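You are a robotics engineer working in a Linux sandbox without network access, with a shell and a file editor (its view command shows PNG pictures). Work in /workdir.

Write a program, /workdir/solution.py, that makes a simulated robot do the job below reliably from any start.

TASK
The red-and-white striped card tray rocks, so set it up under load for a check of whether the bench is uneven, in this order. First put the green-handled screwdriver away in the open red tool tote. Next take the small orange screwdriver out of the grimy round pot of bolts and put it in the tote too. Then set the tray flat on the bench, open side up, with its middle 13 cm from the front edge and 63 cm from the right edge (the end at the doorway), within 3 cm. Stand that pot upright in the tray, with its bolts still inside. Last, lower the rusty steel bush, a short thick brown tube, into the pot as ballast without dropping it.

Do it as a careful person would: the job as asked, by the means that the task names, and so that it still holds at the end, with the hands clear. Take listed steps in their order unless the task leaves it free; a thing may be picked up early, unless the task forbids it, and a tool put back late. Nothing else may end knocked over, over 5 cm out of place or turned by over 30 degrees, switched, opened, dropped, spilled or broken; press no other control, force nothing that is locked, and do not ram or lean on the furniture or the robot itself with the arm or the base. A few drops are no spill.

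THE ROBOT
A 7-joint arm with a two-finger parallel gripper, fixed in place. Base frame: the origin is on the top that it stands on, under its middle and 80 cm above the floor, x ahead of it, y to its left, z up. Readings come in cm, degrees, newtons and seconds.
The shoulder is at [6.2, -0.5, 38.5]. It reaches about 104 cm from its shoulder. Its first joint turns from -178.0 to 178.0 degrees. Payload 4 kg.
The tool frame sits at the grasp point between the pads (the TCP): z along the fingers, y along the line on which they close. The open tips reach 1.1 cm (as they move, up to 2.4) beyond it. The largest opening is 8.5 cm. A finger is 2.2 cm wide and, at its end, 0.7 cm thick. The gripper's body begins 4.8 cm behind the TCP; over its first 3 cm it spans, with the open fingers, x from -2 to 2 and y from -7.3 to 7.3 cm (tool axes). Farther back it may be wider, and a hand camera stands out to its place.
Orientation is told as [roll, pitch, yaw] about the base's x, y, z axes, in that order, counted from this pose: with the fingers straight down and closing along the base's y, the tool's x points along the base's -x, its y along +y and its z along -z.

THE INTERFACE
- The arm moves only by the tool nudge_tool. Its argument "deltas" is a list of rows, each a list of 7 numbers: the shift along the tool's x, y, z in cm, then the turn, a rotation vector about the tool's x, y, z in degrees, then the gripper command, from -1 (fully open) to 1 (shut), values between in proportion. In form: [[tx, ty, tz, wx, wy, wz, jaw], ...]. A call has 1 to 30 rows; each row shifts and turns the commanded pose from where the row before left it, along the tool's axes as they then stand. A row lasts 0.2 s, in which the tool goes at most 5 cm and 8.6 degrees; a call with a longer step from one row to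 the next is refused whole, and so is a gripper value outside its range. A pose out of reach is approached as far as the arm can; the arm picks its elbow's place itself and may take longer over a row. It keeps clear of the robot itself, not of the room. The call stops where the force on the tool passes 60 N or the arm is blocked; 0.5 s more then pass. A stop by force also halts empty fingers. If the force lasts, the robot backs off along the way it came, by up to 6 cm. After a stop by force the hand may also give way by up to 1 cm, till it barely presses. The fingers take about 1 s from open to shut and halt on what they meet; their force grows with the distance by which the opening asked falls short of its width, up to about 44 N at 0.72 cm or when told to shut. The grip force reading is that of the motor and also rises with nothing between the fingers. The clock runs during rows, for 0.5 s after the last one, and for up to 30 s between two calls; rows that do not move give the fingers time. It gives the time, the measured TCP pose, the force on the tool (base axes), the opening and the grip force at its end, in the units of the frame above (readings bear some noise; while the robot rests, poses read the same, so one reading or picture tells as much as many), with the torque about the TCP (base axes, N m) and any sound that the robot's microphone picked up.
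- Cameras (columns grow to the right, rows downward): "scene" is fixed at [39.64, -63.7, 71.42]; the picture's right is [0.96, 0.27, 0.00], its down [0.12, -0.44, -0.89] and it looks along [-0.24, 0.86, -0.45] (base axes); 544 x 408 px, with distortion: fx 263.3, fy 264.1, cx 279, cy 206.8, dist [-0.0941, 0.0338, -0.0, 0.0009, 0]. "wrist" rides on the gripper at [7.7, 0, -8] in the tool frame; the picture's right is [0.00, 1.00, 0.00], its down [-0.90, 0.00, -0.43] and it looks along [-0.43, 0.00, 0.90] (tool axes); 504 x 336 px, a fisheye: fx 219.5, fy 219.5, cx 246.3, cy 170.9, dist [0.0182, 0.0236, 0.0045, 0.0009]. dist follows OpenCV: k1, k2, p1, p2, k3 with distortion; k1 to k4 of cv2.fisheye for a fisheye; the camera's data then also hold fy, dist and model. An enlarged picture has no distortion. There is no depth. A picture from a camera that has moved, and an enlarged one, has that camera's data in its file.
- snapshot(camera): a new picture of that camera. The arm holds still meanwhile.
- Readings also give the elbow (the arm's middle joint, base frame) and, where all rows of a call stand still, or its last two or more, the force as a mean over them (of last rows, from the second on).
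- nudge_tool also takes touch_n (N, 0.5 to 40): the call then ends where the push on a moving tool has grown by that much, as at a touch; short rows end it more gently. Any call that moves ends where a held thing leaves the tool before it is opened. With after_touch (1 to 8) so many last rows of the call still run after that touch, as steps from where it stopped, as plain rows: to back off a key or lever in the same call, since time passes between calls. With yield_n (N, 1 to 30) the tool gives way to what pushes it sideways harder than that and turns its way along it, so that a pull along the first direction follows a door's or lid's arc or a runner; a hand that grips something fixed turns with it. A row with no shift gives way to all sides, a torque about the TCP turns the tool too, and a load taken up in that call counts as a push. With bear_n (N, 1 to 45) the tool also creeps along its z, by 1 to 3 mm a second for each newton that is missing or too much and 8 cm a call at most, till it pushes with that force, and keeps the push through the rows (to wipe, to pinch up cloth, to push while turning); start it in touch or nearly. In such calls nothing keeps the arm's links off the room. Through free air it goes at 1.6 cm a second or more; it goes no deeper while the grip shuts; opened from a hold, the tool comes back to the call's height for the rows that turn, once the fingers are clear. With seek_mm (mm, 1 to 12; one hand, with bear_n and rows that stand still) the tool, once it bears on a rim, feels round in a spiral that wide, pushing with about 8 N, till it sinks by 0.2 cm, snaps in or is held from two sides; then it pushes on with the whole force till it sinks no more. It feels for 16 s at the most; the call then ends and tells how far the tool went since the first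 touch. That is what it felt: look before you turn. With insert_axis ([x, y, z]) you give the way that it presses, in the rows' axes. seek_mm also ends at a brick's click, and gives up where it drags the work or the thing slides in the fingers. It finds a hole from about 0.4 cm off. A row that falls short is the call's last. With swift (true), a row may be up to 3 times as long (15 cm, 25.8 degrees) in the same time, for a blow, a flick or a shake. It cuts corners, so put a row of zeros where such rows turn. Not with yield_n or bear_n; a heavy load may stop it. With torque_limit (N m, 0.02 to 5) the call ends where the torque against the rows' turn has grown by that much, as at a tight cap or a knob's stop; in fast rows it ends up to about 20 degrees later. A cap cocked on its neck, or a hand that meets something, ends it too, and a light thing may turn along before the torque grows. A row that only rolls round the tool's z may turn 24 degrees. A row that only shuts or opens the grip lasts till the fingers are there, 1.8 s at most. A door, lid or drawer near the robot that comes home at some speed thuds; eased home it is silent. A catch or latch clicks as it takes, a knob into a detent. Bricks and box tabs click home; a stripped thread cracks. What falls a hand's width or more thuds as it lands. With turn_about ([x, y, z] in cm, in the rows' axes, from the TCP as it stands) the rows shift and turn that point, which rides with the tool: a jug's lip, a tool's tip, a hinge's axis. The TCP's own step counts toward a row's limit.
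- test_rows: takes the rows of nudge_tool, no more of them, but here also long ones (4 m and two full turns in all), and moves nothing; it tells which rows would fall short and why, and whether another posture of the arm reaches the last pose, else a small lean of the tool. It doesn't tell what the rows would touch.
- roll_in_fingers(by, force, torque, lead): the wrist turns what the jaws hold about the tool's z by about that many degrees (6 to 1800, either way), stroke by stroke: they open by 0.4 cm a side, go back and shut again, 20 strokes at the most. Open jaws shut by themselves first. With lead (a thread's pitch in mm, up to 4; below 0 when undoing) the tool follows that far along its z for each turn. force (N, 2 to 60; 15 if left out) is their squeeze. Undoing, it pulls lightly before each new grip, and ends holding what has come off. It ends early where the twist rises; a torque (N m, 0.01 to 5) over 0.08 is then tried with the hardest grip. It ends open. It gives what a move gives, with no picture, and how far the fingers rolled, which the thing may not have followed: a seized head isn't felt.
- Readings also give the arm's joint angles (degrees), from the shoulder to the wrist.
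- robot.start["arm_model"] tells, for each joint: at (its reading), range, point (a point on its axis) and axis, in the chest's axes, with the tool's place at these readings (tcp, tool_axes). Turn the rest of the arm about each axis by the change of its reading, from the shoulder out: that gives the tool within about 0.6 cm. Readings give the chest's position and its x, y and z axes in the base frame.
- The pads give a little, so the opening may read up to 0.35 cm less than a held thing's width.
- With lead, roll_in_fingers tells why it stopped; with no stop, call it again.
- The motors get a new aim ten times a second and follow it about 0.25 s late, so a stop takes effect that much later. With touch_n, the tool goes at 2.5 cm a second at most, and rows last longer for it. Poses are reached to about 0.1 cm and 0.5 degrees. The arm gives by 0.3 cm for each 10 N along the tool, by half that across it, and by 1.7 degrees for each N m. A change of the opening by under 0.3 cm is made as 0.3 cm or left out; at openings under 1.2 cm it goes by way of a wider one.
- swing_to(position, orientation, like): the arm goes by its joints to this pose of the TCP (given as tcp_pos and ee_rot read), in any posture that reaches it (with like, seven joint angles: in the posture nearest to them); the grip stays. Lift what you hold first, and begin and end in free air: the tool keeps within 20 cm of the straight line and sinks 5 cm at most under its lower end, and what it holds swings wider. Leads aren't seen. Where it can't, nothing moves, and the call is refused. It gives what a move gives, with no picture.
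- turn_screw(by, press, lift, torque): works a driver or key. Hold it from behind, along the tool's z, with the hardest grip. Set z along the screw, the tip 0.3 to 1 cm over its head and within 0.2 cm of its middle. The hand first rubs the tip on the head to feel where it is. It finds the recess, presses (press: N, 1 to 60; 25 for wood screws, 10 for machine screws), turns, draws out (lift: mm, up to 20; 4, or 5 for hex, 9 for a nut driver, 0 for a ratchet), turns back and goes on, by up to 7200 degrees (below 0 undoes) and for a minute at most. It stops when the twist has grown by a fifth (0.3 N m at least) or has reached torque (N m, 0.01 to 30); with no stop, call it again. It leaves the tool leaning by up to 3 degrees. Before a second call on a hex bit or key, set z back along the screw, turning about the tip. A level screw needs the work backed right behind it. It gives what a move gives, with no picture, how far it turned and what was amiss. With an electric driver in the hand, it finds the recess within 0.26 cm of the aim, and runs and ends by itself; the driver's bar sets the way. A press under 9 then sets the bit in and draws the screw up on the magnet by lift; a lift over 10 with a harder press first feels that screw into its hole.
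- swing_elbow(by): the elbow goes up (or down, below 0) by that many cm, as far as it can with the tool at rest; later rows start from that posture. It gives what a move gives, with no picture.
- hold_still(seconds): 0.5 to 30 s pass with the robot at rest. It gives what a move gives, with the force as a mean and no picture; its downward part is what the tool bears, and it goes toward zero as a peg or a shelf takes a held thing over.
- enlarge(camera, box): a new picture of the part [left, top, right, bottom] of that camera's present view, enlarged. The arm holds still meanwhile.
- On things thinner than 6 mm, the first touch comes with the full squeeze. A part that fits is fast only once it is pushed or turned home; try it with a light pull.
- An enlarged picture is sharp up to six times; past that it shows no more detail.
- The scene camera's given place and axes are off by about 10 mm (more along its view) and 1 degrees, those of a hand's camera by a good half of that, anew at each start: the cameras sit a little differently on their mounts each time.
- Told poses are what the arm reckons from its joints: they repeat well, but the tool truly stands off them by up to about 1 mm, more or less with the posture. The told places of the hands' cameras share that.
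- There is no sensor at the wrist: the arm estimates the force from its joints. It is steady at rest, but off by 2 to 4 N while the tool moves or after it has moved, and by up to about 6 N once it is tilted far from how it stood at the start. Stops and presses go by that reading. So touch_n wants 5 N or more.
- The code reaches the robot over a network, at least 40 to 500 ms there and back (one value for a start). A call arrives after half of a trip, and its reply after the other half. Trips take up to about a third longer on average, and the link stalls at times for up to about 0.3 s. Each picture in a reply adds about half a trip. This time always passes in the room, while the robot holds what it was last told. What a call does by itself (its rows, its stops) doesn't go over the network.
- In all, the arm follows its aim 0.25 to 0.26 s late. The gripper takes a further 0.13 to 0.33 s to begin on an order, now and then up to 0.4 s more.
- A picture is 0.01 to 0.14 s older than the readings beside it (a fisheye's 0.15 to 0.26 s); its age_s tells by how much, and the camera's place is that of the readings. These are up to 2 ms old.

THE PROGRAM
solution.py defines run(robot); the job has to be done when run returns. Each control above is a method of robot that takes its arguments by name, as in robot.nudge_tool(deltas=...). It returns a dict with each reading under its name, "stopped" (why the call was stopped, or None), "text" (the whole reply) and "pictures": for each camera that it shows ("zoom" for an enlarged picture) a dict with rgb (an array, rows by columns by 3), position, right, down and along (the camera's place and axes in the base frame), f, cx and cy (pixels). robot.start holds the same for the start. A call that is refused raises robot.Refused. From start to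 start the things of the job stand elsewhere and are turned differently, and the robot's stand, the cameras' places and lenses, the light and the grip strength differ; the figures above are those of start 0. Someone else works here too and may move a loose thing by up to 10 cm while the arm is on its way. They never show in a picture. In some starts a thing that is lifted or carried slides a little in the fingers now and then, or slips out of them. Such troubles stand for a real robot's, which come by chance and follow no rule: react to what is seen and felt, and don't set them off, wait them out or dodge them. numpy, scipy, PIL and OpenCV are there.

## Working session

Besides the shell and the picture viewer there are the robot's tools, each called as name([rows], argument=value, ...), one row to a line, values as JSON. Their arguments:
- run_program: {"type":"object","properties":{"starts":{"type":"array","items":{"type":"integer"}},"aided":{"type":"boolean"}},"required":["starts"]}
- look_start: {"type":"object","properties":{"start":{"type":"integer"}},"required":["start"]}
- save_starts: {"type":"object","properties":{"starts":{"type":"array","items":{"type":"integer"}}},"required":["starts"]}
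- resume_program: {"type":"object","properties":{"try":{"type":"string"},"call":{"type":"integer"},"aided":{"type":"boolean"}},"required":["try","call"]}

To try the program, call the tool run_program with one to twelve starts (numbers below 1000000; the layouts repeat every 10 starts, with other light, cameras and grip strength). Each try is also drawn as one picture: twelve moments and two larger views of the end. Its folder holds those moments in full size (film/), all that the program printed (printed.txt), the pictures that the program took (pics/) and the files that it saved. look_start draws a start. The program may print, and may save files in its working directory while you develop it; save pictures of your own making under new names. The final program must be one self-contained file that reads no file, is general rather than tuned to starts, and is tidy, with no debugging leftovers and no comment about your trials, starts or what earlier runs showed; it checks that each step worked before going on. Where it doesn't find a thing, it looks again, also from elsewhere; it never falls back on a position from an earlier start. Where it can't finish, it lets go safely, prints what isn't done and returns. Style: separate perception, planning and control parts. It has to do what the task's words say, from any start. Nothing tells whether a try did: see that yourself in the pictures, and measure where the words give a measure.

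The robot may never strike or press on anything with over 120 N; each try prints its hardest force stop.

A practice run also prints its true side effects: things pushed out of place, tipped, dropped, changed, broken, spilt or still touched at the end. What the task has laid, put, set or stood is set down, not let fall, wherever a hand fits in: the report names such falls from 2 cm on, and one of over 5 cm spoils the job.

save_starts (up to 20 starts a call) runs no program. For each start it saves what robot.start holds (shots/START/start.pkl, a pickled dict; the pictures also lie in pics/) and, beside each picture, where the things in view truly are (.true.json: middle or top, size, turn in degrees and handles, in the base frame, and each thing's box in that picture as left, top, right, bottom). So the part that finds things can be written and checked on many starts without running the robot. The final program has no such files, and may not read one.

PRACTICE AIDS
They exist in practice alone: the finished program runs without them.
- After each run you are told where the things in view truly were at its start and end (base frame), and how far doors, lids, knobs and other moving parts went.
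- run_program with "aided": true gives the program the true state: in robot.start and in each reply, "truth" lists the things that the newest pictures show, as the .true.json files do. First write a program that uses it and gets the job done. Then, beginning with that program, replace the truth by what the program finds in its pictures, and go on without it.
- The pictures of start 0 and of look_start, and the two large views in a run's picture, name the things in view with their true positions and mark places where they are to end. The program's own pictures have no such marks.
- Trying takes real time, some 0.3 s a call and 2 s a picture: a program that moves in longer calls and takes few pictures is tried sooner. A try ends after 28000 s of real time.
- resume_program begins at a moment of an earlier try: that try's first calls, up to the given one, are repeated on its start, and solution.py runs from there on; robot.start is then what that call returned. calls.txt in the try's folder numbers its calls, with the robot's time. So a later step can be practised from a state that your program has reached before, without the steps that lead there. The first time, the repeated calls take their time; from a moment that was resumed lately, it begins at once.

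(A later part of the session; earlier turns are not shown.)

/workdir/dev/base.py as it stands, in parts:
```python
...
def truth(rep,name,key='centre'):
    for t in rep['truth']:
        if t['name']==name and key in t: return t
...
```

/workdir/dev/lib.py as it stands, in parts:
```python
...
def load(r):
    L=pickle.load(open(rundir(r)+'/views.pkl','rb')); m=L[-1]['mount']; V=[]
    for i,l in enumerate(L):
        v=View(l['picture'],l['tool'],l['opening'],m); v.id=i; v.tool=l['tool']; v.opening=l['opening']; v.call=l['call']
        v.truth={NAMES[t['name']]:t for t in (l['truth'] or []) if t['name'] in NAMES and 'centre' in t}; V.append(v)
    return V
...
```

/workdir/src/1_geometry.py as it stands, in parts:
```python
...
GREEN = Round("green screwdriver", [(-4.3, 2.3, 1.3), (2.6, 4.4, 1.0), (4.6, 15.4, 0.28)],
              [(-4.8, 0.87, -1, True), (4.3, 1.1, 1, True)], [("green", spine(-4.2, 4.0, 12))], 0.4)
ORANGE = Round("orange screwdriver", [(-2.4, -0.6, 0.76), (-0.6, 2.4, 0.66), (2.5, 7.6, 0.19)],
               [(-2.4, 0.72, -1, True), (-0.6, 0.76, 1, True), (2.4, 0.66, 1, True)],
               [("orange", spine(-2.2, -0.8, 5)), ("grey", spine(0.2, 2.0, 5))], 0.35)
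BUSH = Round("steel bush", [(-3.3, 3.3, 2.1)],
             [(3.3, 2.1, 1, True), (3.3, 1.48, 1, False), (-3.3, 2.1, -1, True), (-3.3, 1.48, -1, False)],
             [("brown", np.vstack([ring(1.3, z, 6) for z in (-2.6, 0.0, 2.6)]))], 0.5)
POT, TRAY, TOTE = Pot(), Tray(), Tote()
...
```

View /workdir/view/a.png

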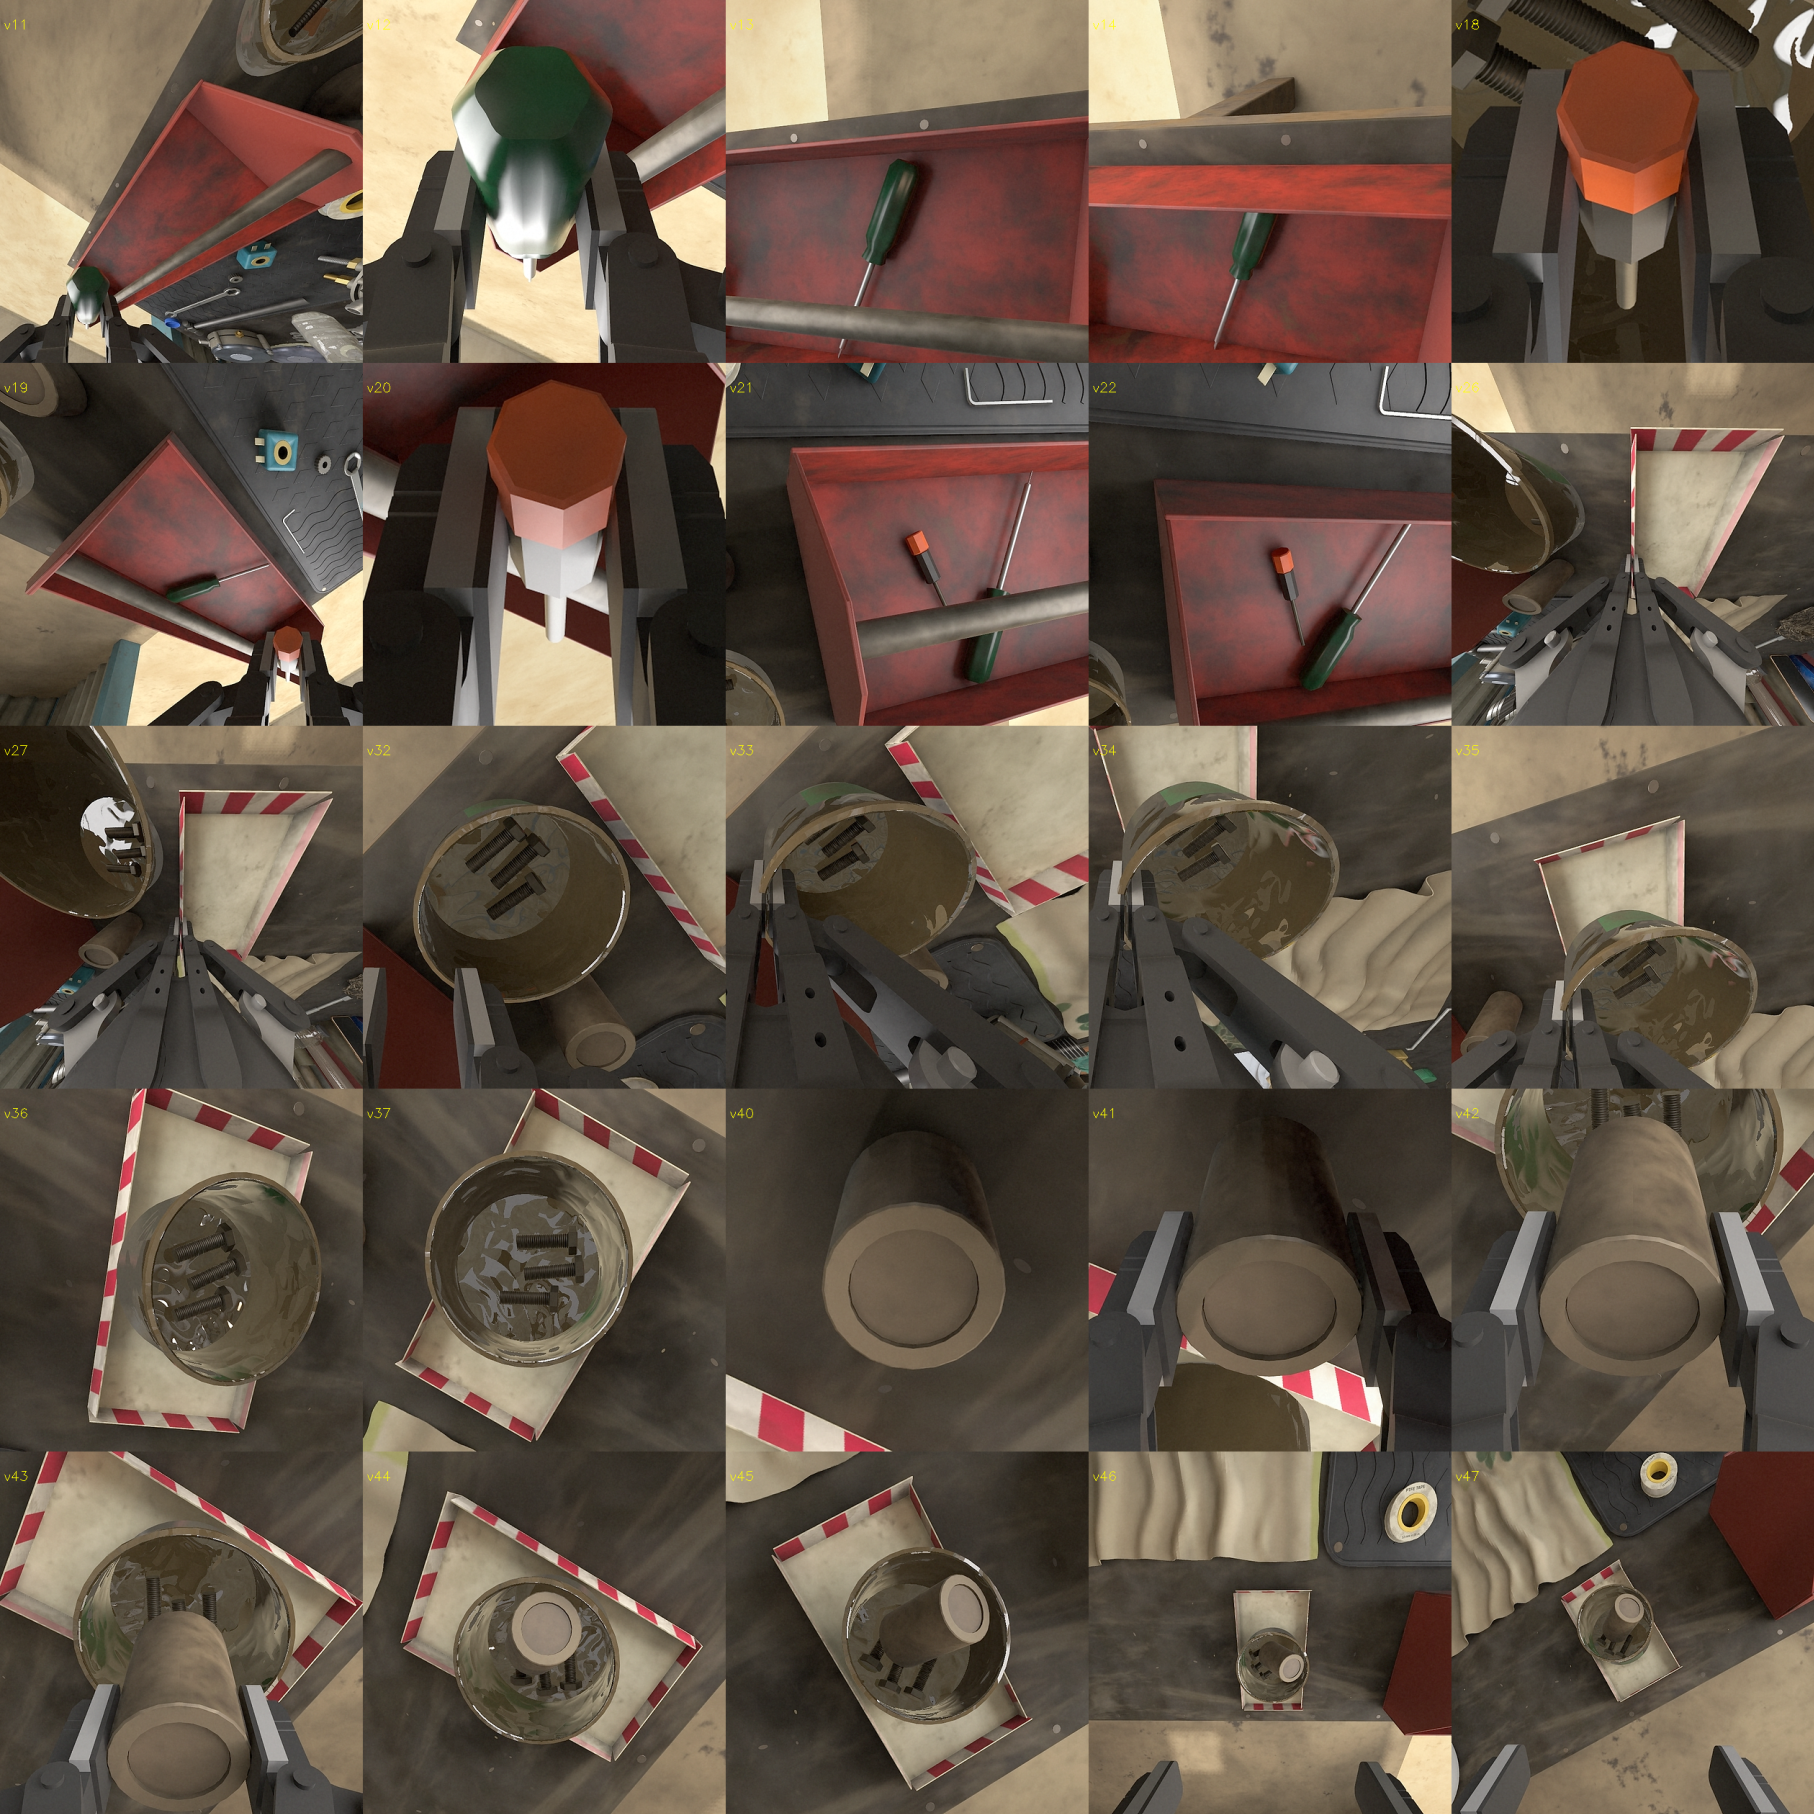

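```bash
cd /workdir; cat > /tmp/a.py <<'EOF'
exec(open('/workdir/dev/lib.py').read().split("if __name__")[0])
V=load('008')
for i in (13,14,21,22): print(i,V[i].truth.get(GREEN),V[i].truth.get(ORANGE))
for i in (32,33,34,35,36,40,44,46): print(i,V[i].call,*[ {k:v for k,v in V[i].truth.get(s,{}).items() if k not in('name','box')} for s in (POT,TRAY,BUSH)],sep='\n   ')
EOF
python3 /tmp/a.py; cat runs/008_start1/log.txt | cut -c1-190 | grep -v "conv\[keep" | sed -n '235,270p' | grep -v swing; grep -m1 TEXT runs/008_start1/log.txt; tail -1 runs/008_start1/log.txt
```

```text
13 {'name': 'green screwdriver', 'centre': [85.4, 1.3, 1.5], 'size': [20.1, 2.4, 2.8], 'yaw': 67.0, 'tilt': 30, 'foot_top_z': [-0.3, 3.3]} {'name': 'small orange screwdriver', 'centre': [59.1, -5.0, 3.1], 'size': [1.6, 1.6, 10.0], 'yaw': 15.0, 'tilt': 58, 'foot_top_z': [-0.5, 6.7]}
14 {'name': 'green screwdriver', 'centre': [85.4, 1.3, 1.5], 'size': [20.1, 2.4, 2.8], 'yaw': 67.0, 'tilt': 30, 'foot_top_z': [-0.3, 3.3]} {'name': 'small orange screwdriver', 'centre': [59.1, -5.0, 3.1], 'size': [1.6, 1.6, 10.0], 'yaw': 15.0, 'tilt': 58, 'foot_top_z': [-0.5, 6.7]}
21 {'name': 'green screwdriver', 'centre': [85.4, 1.3, 1.5], 'size': [20.1, 2.4, 2.8], 'yaw': 67.0, 'tilt': 30, 'foot_top_z': [-0.3, 3.3]} {'name': 'small orange screwdriver', 'centre': [78.9, 1.5, 0.9], 'size': [1.6, 1.6, 10.0], 'yaw': 19.0, 'tilt': 88, 'foot_top_z': [-0.3, 2.1]}
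22 {'name': 'green screwdriver', 'centre': [85.4, 1.3, 1.5], 'size': [20.1, 2.4, 2.8], 'yaw': 67.0, 'tilt': 30, 'foot_top_z': [-0.3, 3.3]} {'name': 'small orange screwdriver', 'centre': [78.9, 1.5, 0.9], 'size': [1.6, 1.6, 10.0], 'yaw': 19.0, 'tilt': 88, 'foot_top_z': [-0.3, 2.1]}
32
   165
   {'centre': [59.0, -5.0, 3.3], 'size': [10.2, 10.2, 6.6], 'yaw': 0.0, 'tilt': 0, 'foot_top_z': [0.0, 6.6]}
   {'centre': [46.7, 1.4, 1.1], 'size': [18.8, 10.8, 2.1], 'yaw': 90.0, 'tilt': 0, 'foot_top_z': [0.0, 2.1]}
   {'centre': [61.0, 5.5, 3.3], 'size': [4.2, 4.2, 6.6], 'yaw': 165.0, 'tilt': 0, 'foot_top_z': [0.0, 6.6]}
33
   171
   {'centre': [59.3, -5.3, 4.4], 'size': [10.2, 10.2, 6.6], 'yaw': 0.0, 'tilt': 4, 'foot_top_z': [0.6, 8.1]}
   {'centre': [46.7, 1.4, 1.1], 'size': [18.8, 10.8, 2.1], 'yaw': 90.0, 'tilt': 0, 'foot_top_z': [0.0, 2.1]}
   {'centre': [61.0, 5.5, 3.3], 'size': [4.2, 4.2, 6.6], 'yaw': 165.0, 'tilt': 0, 'foot_top_z': [0.0, 6.6]}
34
   178
   {'centre': [47.1, 1.3, 7.3], 'size': [10.2, 10.2, 6.6], 'yaw': 30.0, 'tilt': 3, 'foot_top_z': [3.6, 10.9]}
   {'centre': [46.7, 1.4, 1.1], 'size': [18.8, 10.8, 2.1], 'yaw': 90.0, 'tilt': 0, 'foot_top_z': [0.0, 2.1]}
   {'centre': [61.0, 5.5, 3.3], 'size': [4.2, 4.2, 6.6], 'yaw': 165.0, 'tilt': 0, 'foot_top_z': [0.0, 6.6]}
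35
   180
   {'centre': [47.1, 1.3, 7.3], 'size': [10.2, 10.2, 6.6], 'yaw': 30.0, 'tilt': 3, 'foot_top_z': [3.6, 10.9]}
   {'centre': [46.7, 1.4, 1.1], 'size': [18.8, 10.8, 2.1], 'yaw': 90.0, 'tilt': 0, 'foot_top_z': [0.0, 2.1]}
   {'centre': [61.0, 5.5, 3.3], 'size': [4.2, 4.2, 6.6], 'yaw': 165.0, 'tilt': 0, 'foot_top_z': [0.0, 6.6]}
36
   189
   {'centre': [47.2, 1.1, 4.3], 'size': [10.2, 10.2, 6.6], 'yaw': 31.0, 'tilt': 8, 'foot_top_z': [0.1, 8.5]}
   {'centre': [47.2, 1.4, 1.1], 'size': [18.8, 10.8, 2.1], 'yaw': 90.0, 'tilt': 0, 'foot_top_z': [0.0, 2.1]}
   {'centre': [61.0, 5.5, 3.3], 'size': [4.2, 4.2, 6.6], 'yaw': 165.0, 'tilt': 0, 'foot_top_z': [0.0, 6.6]}
40
   203
   {'centre': [47.2, 1.1, 4.3], 'size': [10.2, 10.2, 6.6], 'yaw': 31.0, 'tilt': 8, 'foot_top_z': [0.1, 8.5]}
   {'centre': [47.2, 1.4, 1.1], 'size': [18.8, 10.8, 2.1], 'yaw': 90.0, 'tilt': 0, 'foot_top_z': [0.0, 2.1]}
   {'centre': [61.0, 5.5, 3.3], 'size': [4.2, 4.2, 6.6], 'yaw': 165.0, 'tilt': 0, 'foot_top_z': [0.0, 6.6]}
44
   228
   {'centre': [46.9, 1.1, 3.7], 'size': [10.2, 10.2, 6.6], 'yaw': 34.0, 'tilt': 0, 'foot_top_z': [0.4, 7.0]}
   {'centre': [47.1, 1.4, 1.0], 'size': [18.8, 10.8, 2.1], 'yaw': 90.0, 'tilt': 0, 'foot_top_z': [0.0, 2.1]}
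   {'centre': [48.0, 1.7, 4.6], 'size': [4.2, 4.2, 6.6], 'yaw': 148.0, 'tilt': 29, 'foot_top_z': [0.4, 8.8]}
46
   236
   {'centre': [46.9, 1.1, 3.7], 'size': [10.2, 10.2, 6.6], 'yaw': 34.0, 'tilt': 0, 'foot_top_z': [0.4, 7.0]}
   {'centre': [47.1, 1.4, 1.0], 'size': [18.8, 10.8, 2.1], 'yaw': 90.0, 'tilt': 0, 'foot_top_z': [0.0, 2.1]}
   {'centre': [48.0, 1.7, 4.6], 'size': [4.2, 4.2, 6.6], 'yaw': 148.0, 'tilt': 29, 'foot_top_z': [0.4, 8.8]}
   #205 nudge 9 10 t382.1 p[60.89, 5.67, 5.99] r[-0.1, -0.2, -150.2] F[0.5, 0.4, 2.1] w6.44/0.1 q 59.0,-17.2,7.4  
   #206 nudge 2  t384.2 p[60.92, 5.66, 6.05] r[0.2, -0.2, -150.3] F[0.5, -1.3, 1.1] w4.2/38.9 q 58.8,-16.9,7.1  
   #207 nudge 3  t385.3 p[60.9, 5.56, 7.51] r[-0.1, 0.3, -149.8] F[-0.4, 0.4, -3.1] w4.2/39.1 q 57.3,-17.8,8.2  
 find_in_hand steel bush v[41] [60.86  5.6   4.76  0.2   0.01  0.62] e0.64 c0.44 s0.75 ERR [-0.14  0.    0.06] tyaw 165.0 ttilt 0 0.2s
 in_hand (steel bush) -> None 0.2s
 carry (steel bush) -> (F([60.9   5.56  7.49] z[ 0.  0. -1.]), F([57.11  4.38  7.49] z[ 0.  0. -1.]), F([57.11  4.38 14.09] z[ 0.  0. -1.]), F([52.37  2.9  14.09] z[ 0.  0. -1.]), F([46.68  
   #211 nudge 3  t389.1 p[57.05, 4.37, 7.55] r[-0.1, 0.3, -149.8] F[0.5, -0.1, -2.4] w4.2/39.0 q 52.8,-9.9,14.6  
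   #212 nudge 5  t390.7 p[57.13, 4.37, 14.05] r[-0.1, 0.3, -149.8] F[1.2, 0.1, -3.9] w4.2/39.3 q 46.1,-11.7,15.8  
   #213 nudge 4  t392.1 p[52.43, 2.86, 14.15] r[-0.2, -0.2, -150.3] F[0.9, 1.1, -3.1] w4.2/39.2 q 41.9,-11.4,15.7  
   #214 nudge 5  t393.6 p[46.64, 1.18, 14.02] r[0.2, -0.1, -149.8] F[0.5, 0.3, -4.3] w4.2/38.4 q 37.3,-10.8,15.9  
 find_in_hand steel bush v[42] [46.61  1.16 11.29  0.2  -0.01 -0.22] e0.80 c0.97 s0.74 ERR [-0.09 -0.04 -0.01] tyaw 165.0 ttilt 0 0.2s
 in_hand (steel bush) -> F([-0.03 -0.01  2.73] z[ 0.  0. -1.]) 0.3s
  conv[glance] pot of bolts True [46.69  1.09  0.    0.    0.    0.  ] e0.62 c0.98 s0.66 ERR [-0.11  0.09 -0.4 ] tyaw 34.0 ttilt 0
 glance (pot of bolts) -> (0.04, [46.69  1.09  0.    0.    0.    0.  ]) 0.1s
SET_DOWN ([46.68  1.13  0.6 ], 2.60)
   #219 nudge 1  t396.9 p[46.75, 1.11, 13.99] r[0.2, -0.1, -149.8] F[0.2, -0.1, -4.0] w4.2/39.4 q 37.4,-10.8,16.1  
   #220 nudge 10 12 t399.5 p[46.69, 1.17, 9.23] r[-0.1, 0.3, -149.8] F[-0.1, -0.5, -0.7] w4.2/39.0 q 43.5,-8.6,15.0  
   #221 nudge 20 6 t402.1 p[46.7, 1.16, 8.19] r[-0.5, 0.0, -149.8] F[0.2, -0.4, -0.9] w4.2/39.4 q 45.1,-8.5,15.2 stopped in row 10: the force on the tool changed by as much as was asked; the
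      TEXT time: 402.1 | tcp_pos: [46.7, 1.16, 8.19] | ee_rot: [-0.5, 0.0, -149.8] | force: [0.2, -0.4, -0.9] | moment: [-0.16, 0.21, 0.15] | gripper_width: 4.2 | gripper_force: 39.4 | joint
 lower (F([46.71  1.13  6.63] z[ 0. -0. -1.])) -> 1.56 0.0s
RELEASE (1.50, (F([46.73  1.11 15.19] z[-0.    0.01 -1.  ])))
   #222 nudge 2  t403.7 p[46.71, 1.16, 8.19] r[-0.5, 0.0, -149.8] F[0.3, -0.7, 2.4] w5.76/0.1 q 45.1,-8.5,15.2  
   #223 nudge 14 15 t407.0 p[46.78, 1.11, 15.25] r[-0.5, 0.0, -149.8] F[1.0, -0.1, 0.7] w5.76/0.1 q 36.1,-12.3,17.3  
   #224 nudge 2  t408.6 p[46.79, 1.11, 15.25] r[-0.5, 0.0, -149.8] F[1.1, -0.3, 0.6] w8.52/0.0 q 36.1,-12.2,17.4  
LOWER_BUSH ()
LOCATE (steel bush)
   #225 nudge 4  t410.0 p[48.01, -1.66, 24.64] r[-9.3, -5.3, -151.6] F[-0.3, 1.0, 0.8] w8.52/0.2 q 33.3,-17.3,27.3  
   #229 nudge 10  t414.7 p[39.59, -3.88, 22.77] r[12.7, 17.8, -115.5] F[1.0, -0.3, 2.0] w8.52/0.0 q 20.8,-45.9,81.2  
 find_standing_bush steel bush v[44, 45] [49.21  1.59  3.3   0.    0.    0.  ] e0.44 c0.67 s1.00 ERR [ 1.21 -0.11 -1.3 ] tyaw 148.0 ttilt 29 0.4s
 find_lying_bush steel bush v[44, 45] [54.67 -5.3   2.1  77.78 90.    0.  ] e0.22 c0.82 s1.00 ERR [ 6.67 -7.   -2.5 ] tyaw 148.0 ttilt 29 0.9s
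   #233 nudge 8  t420.9 p[46.58, 4.85, 32.86] r[-0.2, -4.9, -90.2] F[0.2, -1.6, 0.9] w8.52/0.0 q 21.3,-27.5,66.6  
   #237 nudge 10  t425.5 p[43.81, -12.96, 29.61] r[-9.3, 26.2, -123.6] F[-0.6, 0.0, 0.9] w8.52/0.0 q 29.0,-24.2,99.7  
      TEXT time: 222.8 | tcp_pos: [78.11, 4.53, 2.99] | ee_rot: [0.0, -19.7, -73.1] | force: [-0.5, -1.4, 0.8] | moment: [-0.02, -0.24, 0.04] | gripper_width: 1.56 | gripper_force: 39.6 | joint angles: [18.0, 82.6, 27.2, 31.9, -7.9, 65.7, 95.6] | elbow: [45.92, 12.4, 43.6] | joints allow a turn about the tool's z of: [280.0, -90.0] | chest position: [0.0, 0.01, 38.48] | chest axes: [[1.0, 0.0, 0.0], [0.0, 1.0, 0.0], [0.0, 0.0, 1.0]] | stopped in row 22: the force on the tool changed by as much as was asked; the commanded pose now
real 716 cpu 63
```

```bash
cd /workdir; ls; ls runs; wc -l src/*.py; cat src/1_geometry.py
```

```text
__pycache__
dev
pics
runs
shots
solution.py
src
start0
view
002_start1
003_start3
004_start3
005_start0
005_start1
005_start12
005_start5
006_start1
007_start1
008_start1
  409 src/1_geometry.py
  455 src/2_perception.py
  283 src/3_planning.py
   93 src/4_control.py
  268 src/5_job.py
 1508 total
"""Put two screwdrivers in the tote, then stack tray, pot and bush at a measured spot.

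The file has five parts: geometry, perception, planning, control and the job itself.
Lengths are in cm, angles in degrees and forces in N, in the robot's base frame.
"""
import contextlib
import functools
import itertools
from dataclasses import dataclass

import cv2
import numpy as np
from scipy.optimize import least_squares
from scipy.spatial.transform import Rotation

# =====================================================================================
# GEOMETRY: frames, the shapes of the things, and the shape of the robot
# =====================================================================================

UP = np.array([0.0, 0.0, 1.0])
X, Y, Z, YAW, PITCH, ROLL = range(6)  # the entries of a thing's pose


def unit(v):
    return v / np.maximum(np.linalg.norm(v, axis=-1, keepdims=True), 1e-9)


def heading(azimuth):
    """Level unit vector(s) at an azimuth."""
    a = np.radians(azimuth)
    return np.stack([np.cos(a), np.sin(a), np.zeros_like(a)], axis=-1)


def azimuth_of(v):
    return np.degrees(np.arctan2(v[1], v[0]))


def wrap(angle, period=360.0):
    return (angle + period / 2) % period - period / 2


def turn(axis, angle):
    return Rotation.from_rotvec(unit(np.asarray(axis, float)) * angle, degrees=True).as_matrix()


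def aligning(a, b):
    """The smallest rotation that takes the direction a to the direction b."""
    return turn(np.cross(a, b), np.degrees(np.arccos(np.clip(unit(a) @ unit(b), -1, 1))))


def axes_of(pose):
    """Rotation matrix of a pose (x, y, z, yaw, pitch, roll), or of a stack of poses."""
    return Rotation.from_euler("ZYX", np.asarray(pose)[..., 3:], degrees=True).as_matrix()


def tilt_of(pose):
    return np.degrees(np.arccos(np.clip(axes_of(pose)[2, 2], -1, 1)))


def to_local(pose, points):
    return (points - pose[:3]) @ axes_of(pose)


def to_base(pose, points):
    return np.asarray(points, float) @ axes_of(pose).T + pose[:3]


def frame(position, axes):
    """A pose as a 4x4 matrix, the form in which the tool's poses are kept; also for stacks."""
    result = np.zeros((*np.shape(position)[:-1], 4, 4))
    result[..., :3, :3], result[..., :3, 3], result[..., 3, 3] = axes, position, 1.0
    return result


def frame_of(pose):
    return frame(pose[..., :3], axes_of(pose))


def pose_of(matrix):
    """The pose of a frame. Only round things lean far, so these are told by their z axis alone."""
    if matrix[2, 2] > 0.8:
        return np.r_[matrix[:3, 3], Rotation.from_matrix(matrix[:3, :3]).as_euler("ZYX", degrees=True)]
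    return np.r_[matrix[:3, 3], azimuth_of(matrix[:3, 2]), np.degrees(np.arccos(max(matrix[2, 2], -1))), 0.0]


def shifted(frames, by):
    return frame(frames[..., :3, 3] + by, frames[..., :3, :3])


def backed_off(tool, distance):
    return shifted(tool, -distance * tool[:3, 2])


def carried(frames, points):
    """Where points that ride with a frame, or with each of a stack of frames, are."""
    return points @ frames[..., :3, :3].swapaxes(-1, -2) + frames[..., None, :3, 3]


def separation(a, b):
    """The distance and the angle between two frames."""
    angle = Rotation.from_matrix(a[:3, :3].T @ b[:3, :3]).magnitude()
    return np.linalg.norm(b[:3, 3] - a[:3, 3]), np.degrees(angle)


def between(a, b, fractions):
    """Frames on the straight way from one frame to another."""
    fractions = np.asarray(fractions, float)[:, None]
    swing = Rotation.from_matrix(a[:3, :3].T @ b[:3, :3]).as_rotvec()
    return frame(a[:3, 3] + fractions * (b - a)[:3, 3], a[:3, :3] @ Rotation.from_rotvec(fractions * swing).as_matrix())


def sampled(path, count):
    """A path's waypoints, with so many steps from each to the next."""
    legs = [between(a, b, np.arange(count) / count) for a, b in zip(path, path[1:])]
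    return np.concatenate(legs + [path[-1][None]])


def fingers_down(camera_side):
    """The tool's axes with the fingers straight down and the camera at an azimuth."""
    return np.column_stack([heading(camera_side), heading(camera_side - 90.0), -UP])


def box_distance(points, centre, half):
    d = np.abs(points - centre) - half
    return np.linalg.norm(np.maximum(d, 0), axis=-1) + np.minimum(d.max(axis=-1), 0)


def box_points(low, high, step=0.8):
    """Points all over the faces of a box."""
    ticks = [np.linspace(a, b, int(np.ceil((b - a) / step)) + 1) for a, b in zip(low, high)]
    grid = np.stack(np.meshgrid(*ticks, indexing="ij"), axis=-1)
    outer = np.ones(grid.shape[:3], bool)
    outer[1:-1, 1:-1, 1:-1] = False
    return grid[outer]


def thinned(points, cell):
    """One of the points from each cell of a grid."""
    return points[np.unique(np.round(points / cell), axis=0, return_index=True)[1]]


def ring(radius, z, count):
    return radius * heading(np.arange(count) * 360.0 / count) + z * UP


def along_lines(lines, step):
    """Points on straight lines, and the direction of the line at each."""
    points, tangents = [], []
    for a, b in np.asarray(lines, float):
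        count = int(np.ceil(np.linalg.norm(b - a) / step))
        points.append(a + np.outer((np.arange(count) + 0.5) / count, b - a))
        tangents.append(np.tile(unit(b - a), (count, 1)))
    return np.vstack(points), np.vstack(tangents)


def rectangle(half_x, half_y, z):
    corners = [(-half_x, -half_y, z), (half_x, -half_y, z), (half_x, half_y, z), (-half_x, half_y, z)]
    return list(zip(corners, corners[1:] + corners[:1]))


class Round:
    """A thing that is round about its own z axis.

    sections: (z from, z to, radius). rims: (z, radius, side, outer), a circle on an end that faces
    up (+1) or down (-1), which is or isn't its outer edge. paint: (colour, points of that colour).
    """

    def __init__(self, name, sections, rims, paint, step):
        self.name, self.sections, self.rims, self.paint, self.step = name, sections, rims, paint, step
        self.flanks, self.radius = sections, sections[0][2]
        self.reach = max(np.hypot(max(-a, b), r) for a, b, r in sections)

    def outline(self, eyes):
        """Edge points, their tangents and whether they show, from each eye in the thing's frame."""
        towards, far = unit(eyes * (1, 1, 0))[:, None], np.hypot(eyes[:, :1], eyes[:, 1:2])
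        points, tangents, shows = [], [], []
        for z0, z1, radius in self.flanks:
            spine, way = along_lines([(z0 * UP, z1 * UP)], self.step)
            graze = (radius / np.maximum(far, radius))[:, None]
            for side in (-1, 1):
                points.append(spine + radius * (graze * towards + side * np.sqrt(1 - graze ** 2) * np.cross(UP, towards)))
                tangents.append(way)
                shows.append(far > 1.4 * radius)
        for z, radius, side, outer in self.rims:
            circle = ring(radius, z, int(min(40, max(8, 2 * np.pi * radius / self.step))))
            points.append(np.broadcast_to(circle, (len(eyes), *circle.shape)))
            tangents.append(unit(np.cross(UP, circle)))
            shows.append((side * (eyes[:, 2:] - z) > 3.0) | (outer & (eyes[:, :2] @ circle[:, :2].T > 0.3 * radius * far + radius ** 2)))
        shows = [np.broadcast_to(show, part.shape[:2]) for show, part in zip(shows, points)]
        return np.hstack(points), np.vstack(tangents), np.hstack(shows)

    def surface(self):
        return np.vstack([ring(r, z, max(6, int(8 * r))) for a, b, r in self.sections
                          for z in np.linspace(a, b, int((b - a) / 0.8) + 2)])

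    def distance(self, points):
        out = np.hypot(points[..., 0], points[..., 1])
        flat = np.stack([out, points[..., 2]], axis=-1)
        return np.min([box_distance(flat, (0, (a + b) / 2), (r, (b - a) / 2))
                       for a, b, r in self.sections], axis=0)


class Pot(Round):
    RADIUS, WALL, HEIGHT, FLOOR = 5.05, 0.5, 6.6, 0.4  # RADIUS is that of the wall's middle

    def __init__(self):
        super().__init__("pot of bolts", [(0.0, self.HEIGHT, 5.3)],
                         [(self.HEIGHT, 5.3, 1, True), (self.HEIGHT, 5.0, 1, False)],
                         [("dark", ring(3.6, self.HEIGHT, 12))], 0.8)
        self.flanks = []  # the wall is as dark as the bench, so the rim alone counts

    def distance(self, points):
        flat = np.stack([np.hypot(points[..., 0], points[..., 1]), points[..., 2]], axis=-1)
        wall = box_distance(flat, (self.RADIUS, self.HEIGHT / 2), (self.WALL / 2, self.HEIGHT / 2))
        return np.minimum(wall, box_distance(flat, (0, self.FLOOR / 2), (self.RADIUS, self.FLOOR / 2)))


class Tray:
    """A shallow box. Its long walls both lean to its +y side, so the rim lies askew over the floor."""
    name = "card tray"
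    FOOT, RIM, SKEW, HEIGHT, FLOOR = (9.33, 5.33), (9.75, 5.37), 0.48, 2.15, 0.2  # FOOT and RIM: half sizes
    reach = 11.2

    def __init__(self):
        rim = along_lines(np.array(rectangle(*self.RIM, self.HEIGHT)) + (0, self.SKEW, 0), 0.9)
        foot = along_lines(rectangle(*self.FOOT, 0.1), 0.9)
        self.edges = np.vstack([rim[0], foot[0]]), np.vstack([rim[1], foot[1]])
        self.paint = [("cream", along_lines(rectangle(7.8, 3.8, self.FLOOR), 2.0)[0]),
                      ("stripes", along_lines(rectangle(9.5, 5.35, 1.1), 1.2)[0] + (0, self.SKEW / 2, 0))]

    def outline(self, eyes):
        points = np.broadcast_to(self.edges[0], (len(eyes), *self.edges[0].shape))
        return points, self.edges[1], np.ones(points.shape[:2], bool)

    def surface(self):
        return np.vstack([along_lines(rectangle(*self.FOOT, z), 0.9)[0] for z in (0.0, self.HEIGHT)])

    @classmethod
    def outside(cls, points):
        """How far outside the walls points are, seen from above."""
        return box_distance(points[..., :2], 0.0, cls.FOOT)

    def distance(self, points):
        outside = self.outside(points)
        wall = box_distance(np.stack([outside, points[..., 2]], axis=-1), (0, self.HEIGHT / 2), (0.2, self.HEIGHT / 2))
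        return np.minimum(wall, np.hypot(np.maximum(outside, 0), points[..., 2] - self.FLOOR))


class Tote:
    """An open box with a gable at each end and a carrying bar between the gables."""
    name = "tool tote"
    LONG, WIDE, WALL, TOP, BAR, BAR_RADIUS, FLOOR = 20.0, 10.0, 9.0, 18.0, 16.4, 0.92, 0.3
    reach = 24.0

    def __init__(self):
        gable = [(-self.WIDE, self.WALL), (-2.0, self.TOP), (2.0, self.TOP), (self.WIDE, self.WALL)]
        lines = [((x, *a), (x, *b)) for x in (-self.LONG, self.LONG) for a, b in zip(gable, gable[1:])]
        lines += [((-self.LONG, y, self.WALL), (self.LONG, y, self.WALL)) for y in (-self.WIDE, self.WIDE)]
        self.edges = along_lines(lines, 1.5)
        self.bar = along_lines([((-19, 0, self.BAR), (19, 0, self.BAR))], 2.0)
        inside = [(x, y, 7.0) for x in np.linspace(-19, 19, 11) for y in (-9, -6, 6, 9)]
        ends = [(x, y, 13.0) for x in (-self.LONG, self.LONG) for y in (-5, -3, 3, 5)]
        self.paint = [("red", np.array(inside + ends * 2, float))]

    def outline(self, eyes):
        across = self.BAR_RADIUS * unit(np.cross((1, 0, 0), eyes - self.BAR * UP))[:, None]
        rims = np.broadcast_to(self.edges[0], (len(eyes), *self.edges[0].shape))
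        points = np.hstack([rims, self.bar[0] + across, self.bar[0] - across])
        return points, np.vstack([self.edges[1], self.bar[1], self.bar[1]]), np.ones(points.shape[:2], bool)

    @classmethod
    def holds(cls, tote, pose):
        """Whether a thing at a pose is down inside the tote."""
        return bool(np.all(np.abs(to_local(tote, pose[:3])) < (cls.LONG, cls.WIDE, cls.WALL - 2)))

    def distance(self, points):
        """Distance to the walls, the gables and the bar; the floor is left out."""
        x, y, z = np.abs(points[..., 0]), np.abs(points[..., 1]), points[..., 2]
        wall = np.hypot(np.maximum(np.abs(y - self.WIDE + 0.15) - 0.15, 0), np.maximum(z - self.WALL, 0))
        bar = np.maximum(np.hypot(y, z - self.BAR) - self.BAR_RADIUS, 0)
        lengthwise = np.hypot(np.minimum(wall, bar), np.maximum(x - self.LONG - 0.6, 0))
        slope = 0.747 * (y - self.WIDE) + 0.664 * (z - self.WALL)
        beside = np.maximum(np.maximum(slope, 0), np.maximum(y - self.WIDE, z - self.TOP))
        return np.minimum(lengthwise, np.hypot(np.maximum(np.abs(x - self.LONG + 0.15) - 0.15, 0), beside))


def spine(z0, z1, count):
    return np.outer(np.linspace(z0, z1, count), UP)


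# A screwdriver's origin is where its handle is gripped, and its z axis points to the tip.
GREEN = Round("green screwdriver", [(-4.3, 2.3, 1.3), (2.6, 4.4, 1.0), (4.6, 15.4, 0.28)],
              [(-4.8, 0.87, -1, True), (4.3, 1.1, 1, True)], [("green", spine(-4.2, 4.0, 12))], 0.4)
ORANGE = Round("orange screwdriver", [(-2.4, -0.6, 0.76), (-0.6, 2.4, 0.66), (2.5, 7.6, 0.19)],
               [(-2.4, 0.72, -1, True), (-0.6, 0.76, 1, True), (2.4, 0.66, 1, True)],
               [("orange", spine(-2.2, -0.8, 5)), ("grey", spine(0.2, 2.0, 5))], 0.35)
BUSH = Round("steel bush", [(-3.3, 3.3, 2.1)],
             [(3.3, 2.1, 1, True), (3.3, 1.48, 1, False), (-3.3, 2.1, -1, True), (-3.3, 1.48, -1, False)],
             [("brown", np.vstack([ring(1.3, z, 6) for z in (-2.6, 0.0, 2.6)]))], 0.5)
POT, TRAY, TOTE = Pot(), Tray(), Tote()


class Hand:
    """The gripper with its cameras and the wrist, in the tool frame."""
    MAX_OPENING = 8.5
    CAMERA = np.array([7.7, 0.0, -8.1])
    SIGHT = unit(np.array([-0.21, 0.0, 1.0]))  # a line of sight that passes well clear of the fingers

    @staticmethod
    def finger_joint(opening):
        y = opening / 2 + 0.75
        return y, -7.65 + np.sqrt(5.7 ** 2 - (y - 1.3) ** 2)

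    @classmethod
    def tip(cls, opening):
        """How far the fingertips reach beyond the TCP."""
        return cls.finger_joint(opening)[1] + 4.4

    @staticmethod
    def link(a, b, radius, half_width):
        a, b = np.array(a), np.array(b)
        normal = radius * unit(b - a)[::-1] * (-1, 1)
        middle = a + np.outer(np.linspace(0, 1, 8), b - a)
        cap = ring(radius, 0, 6)[:, :2]
        profile = np.vstack([middle + normal, middle - normal, a + cap, b + cap])
        return np.vstack([np.insert(profile, 0, x, axis=1) for x in np.linspace(-half_width, half_width, 3)])

    @classmethod
    def finger_parts(cls, opening):
        """Convex parts of both fingers, the two pads first."""
        (y, z), tip, face = cls.finger_joint(opening), cls.tip(opening), opening / 2
        table = [0.0, 2.5, 4.0, 8.5]
        knuckle = (np.interp(opening, table, [5.4, 5.75, 6.0, 6.35]),
                   np.interp(opening, table, [-6.4, -6.9, -7.3, -8.7]))
        parts = [box_points((-1.1, face, tip - 3.75), (1.1, face + 0.7, tip)),
                 box_points((-0.8, face + 0.7, tip - 4.4), (0.8, face + 1.3, tip - 0.6)),
                 cls.link((y + 1.7, z - 0.6), knuckle, 0.65, 1.35),
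                 cls.link((y, z), (1.3, -7.65), 0.6, 1.95)]
        return [part * (1, side, 1) for part in parts for side in (1, -1)]

    @staticmethod
    def body_parts():
        """The palm, the box on its back, the camera, its bracket, the sensor head and the wrist."""
        return [box_points((-2.0, -3.0, -7.0), (2.0, 3.0, -4.8), 1.2),
                box_points((-2.0, -4.3, -10.5), (2.0, 4.3, -7.0), 1.2),
                box_points((-5.4, -1.7, -12.0), (-3.1, 1.7, -8.4), 1.0),
                box_points((6.5, -1.3, -11.5), (9.7, 1.3, -8.3), 1.0),
                box_points((3.7, -0.6, -12.6), (6.8, 0.6, -10.2), 1.2),
                box_points((3.5, -4.6, -16.5), (7.7, 4.6, -13.7), 1.2),
                np.vstack([ring(3.75, z, 20) for z in np.arange(-10.0, -27.0, -1.2)])]

    @classmethod
    @functools.cache
    def points(cls, opening):
        return thinned(np.vstack(cls.finger_parts(opening) + cls.body_parts()), 0.5)


class Blocks:
    """Fixed surroundings, as boxes given by their lowest and their highest corner."""

    def __init__(self, *boxes):
        self.boxes = np.array(boxes, float)

    def distance(self, points):
        return np.min([box_distance(points, (low + high) / 2, (high - low) / 2) for low, high in self.boxes], axis=0)


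# The robot's base plate, column and mast.
STAND = Blocks([(-12.2, -12, -1), (12.2, 21.6, 10.3)], [(-12, -7, 0), (13, 20.5, 60)])
# Behind the bench's clear front strip lie flat things, then tall ones; from the front right corner.
FLAT_CLUTTER = Blocks([(-300, 25, -1), (0, 90, 3.5)])
TALL_CLUTTER = Blocks([(-300, 37, -1), (0, 90, 20)])


class Kinematics:
    """The arm as two links and a ball wrist, with the elbow up and in the plane of the arm."""
    # The joint angles to keep to: short of the stops, and off the postures in which two axes line up.
    LOWEST = np.array([-170, 2, -170, 7, -80, 12, -150])
    HIGHEST = np.array([170, 120, 170, 143, 80, 112, 150])

    def __init__(self, start):
        model = start["arm_model"]
        points = np.array(model["point"])
        self.shoulder = np.r_[points[0, :2], points[1, 2]] + start["chest position"]
        self.upper, self.fore, self.hand = np.linalg.norm(np.diff([*points[1::2], model["tcp"]], axis=0), axis=1)

    def joints(self, tools):
        """The joint angles for a tool pose, or for a stack of them, and the wrist's distance."""
        wrist = tools[..., :3, 3] - self.hand * tools[..., :3, 2] - self.shoulder
        far = np.linalg.norm(wrist, axis=-1)
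        elbow = np.arccos(np.clip((far ** 2 - self.upper ** 2 - self.fore ** 2) / (2 * self.upper * self.fore), -1, 1))
        lift = np.arccos(wrist[..., 2] / far) - np.arctan2(self.fore * np.sin(elbow), self.upper + self.fore * np.cos(elbow))
        swing = np.arctan2(wrist[..., 1], wrist[..., 0])
        forearm = Rotation.from_euler("ZY", np.stack([swing, lift + elbow], axis=-1)).as_matrix()
        rest = forearm.swapaxes(-1, -2) @ tools[..., :3, :3]
        angles = [swing, lift, 0 * far, elbow, -np.arctan2(rest[..., 1, 2], rest[..., 0, 2]),
                  np.arccos(np.clip(rest[..., 2, 2], -1, 1)), np.arctan2(rest[..., 2, 1], rest[..., 2, 0])]
        return np.degrees(np.stack(angles, axis=-1)), far

    def comfort(self, tools):
        """About how many degrees the tightest joint has to spare; below 0, the pose is to be avoided."""
        joints, far = self.joints(tools)
        spare = np.minimum(joints - self.LOWEST, self.HIGHEST - joints).min(axis=-1)
        return np.minimum(spare, 5 * (self.upper + self.fore - 3.0 - far))

    def spin(self, tools):
        """How far the wrist is wound up."""
        joints = self.joints(tools)[0]
        return joints[..., 4] + joints[..., 6]
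```

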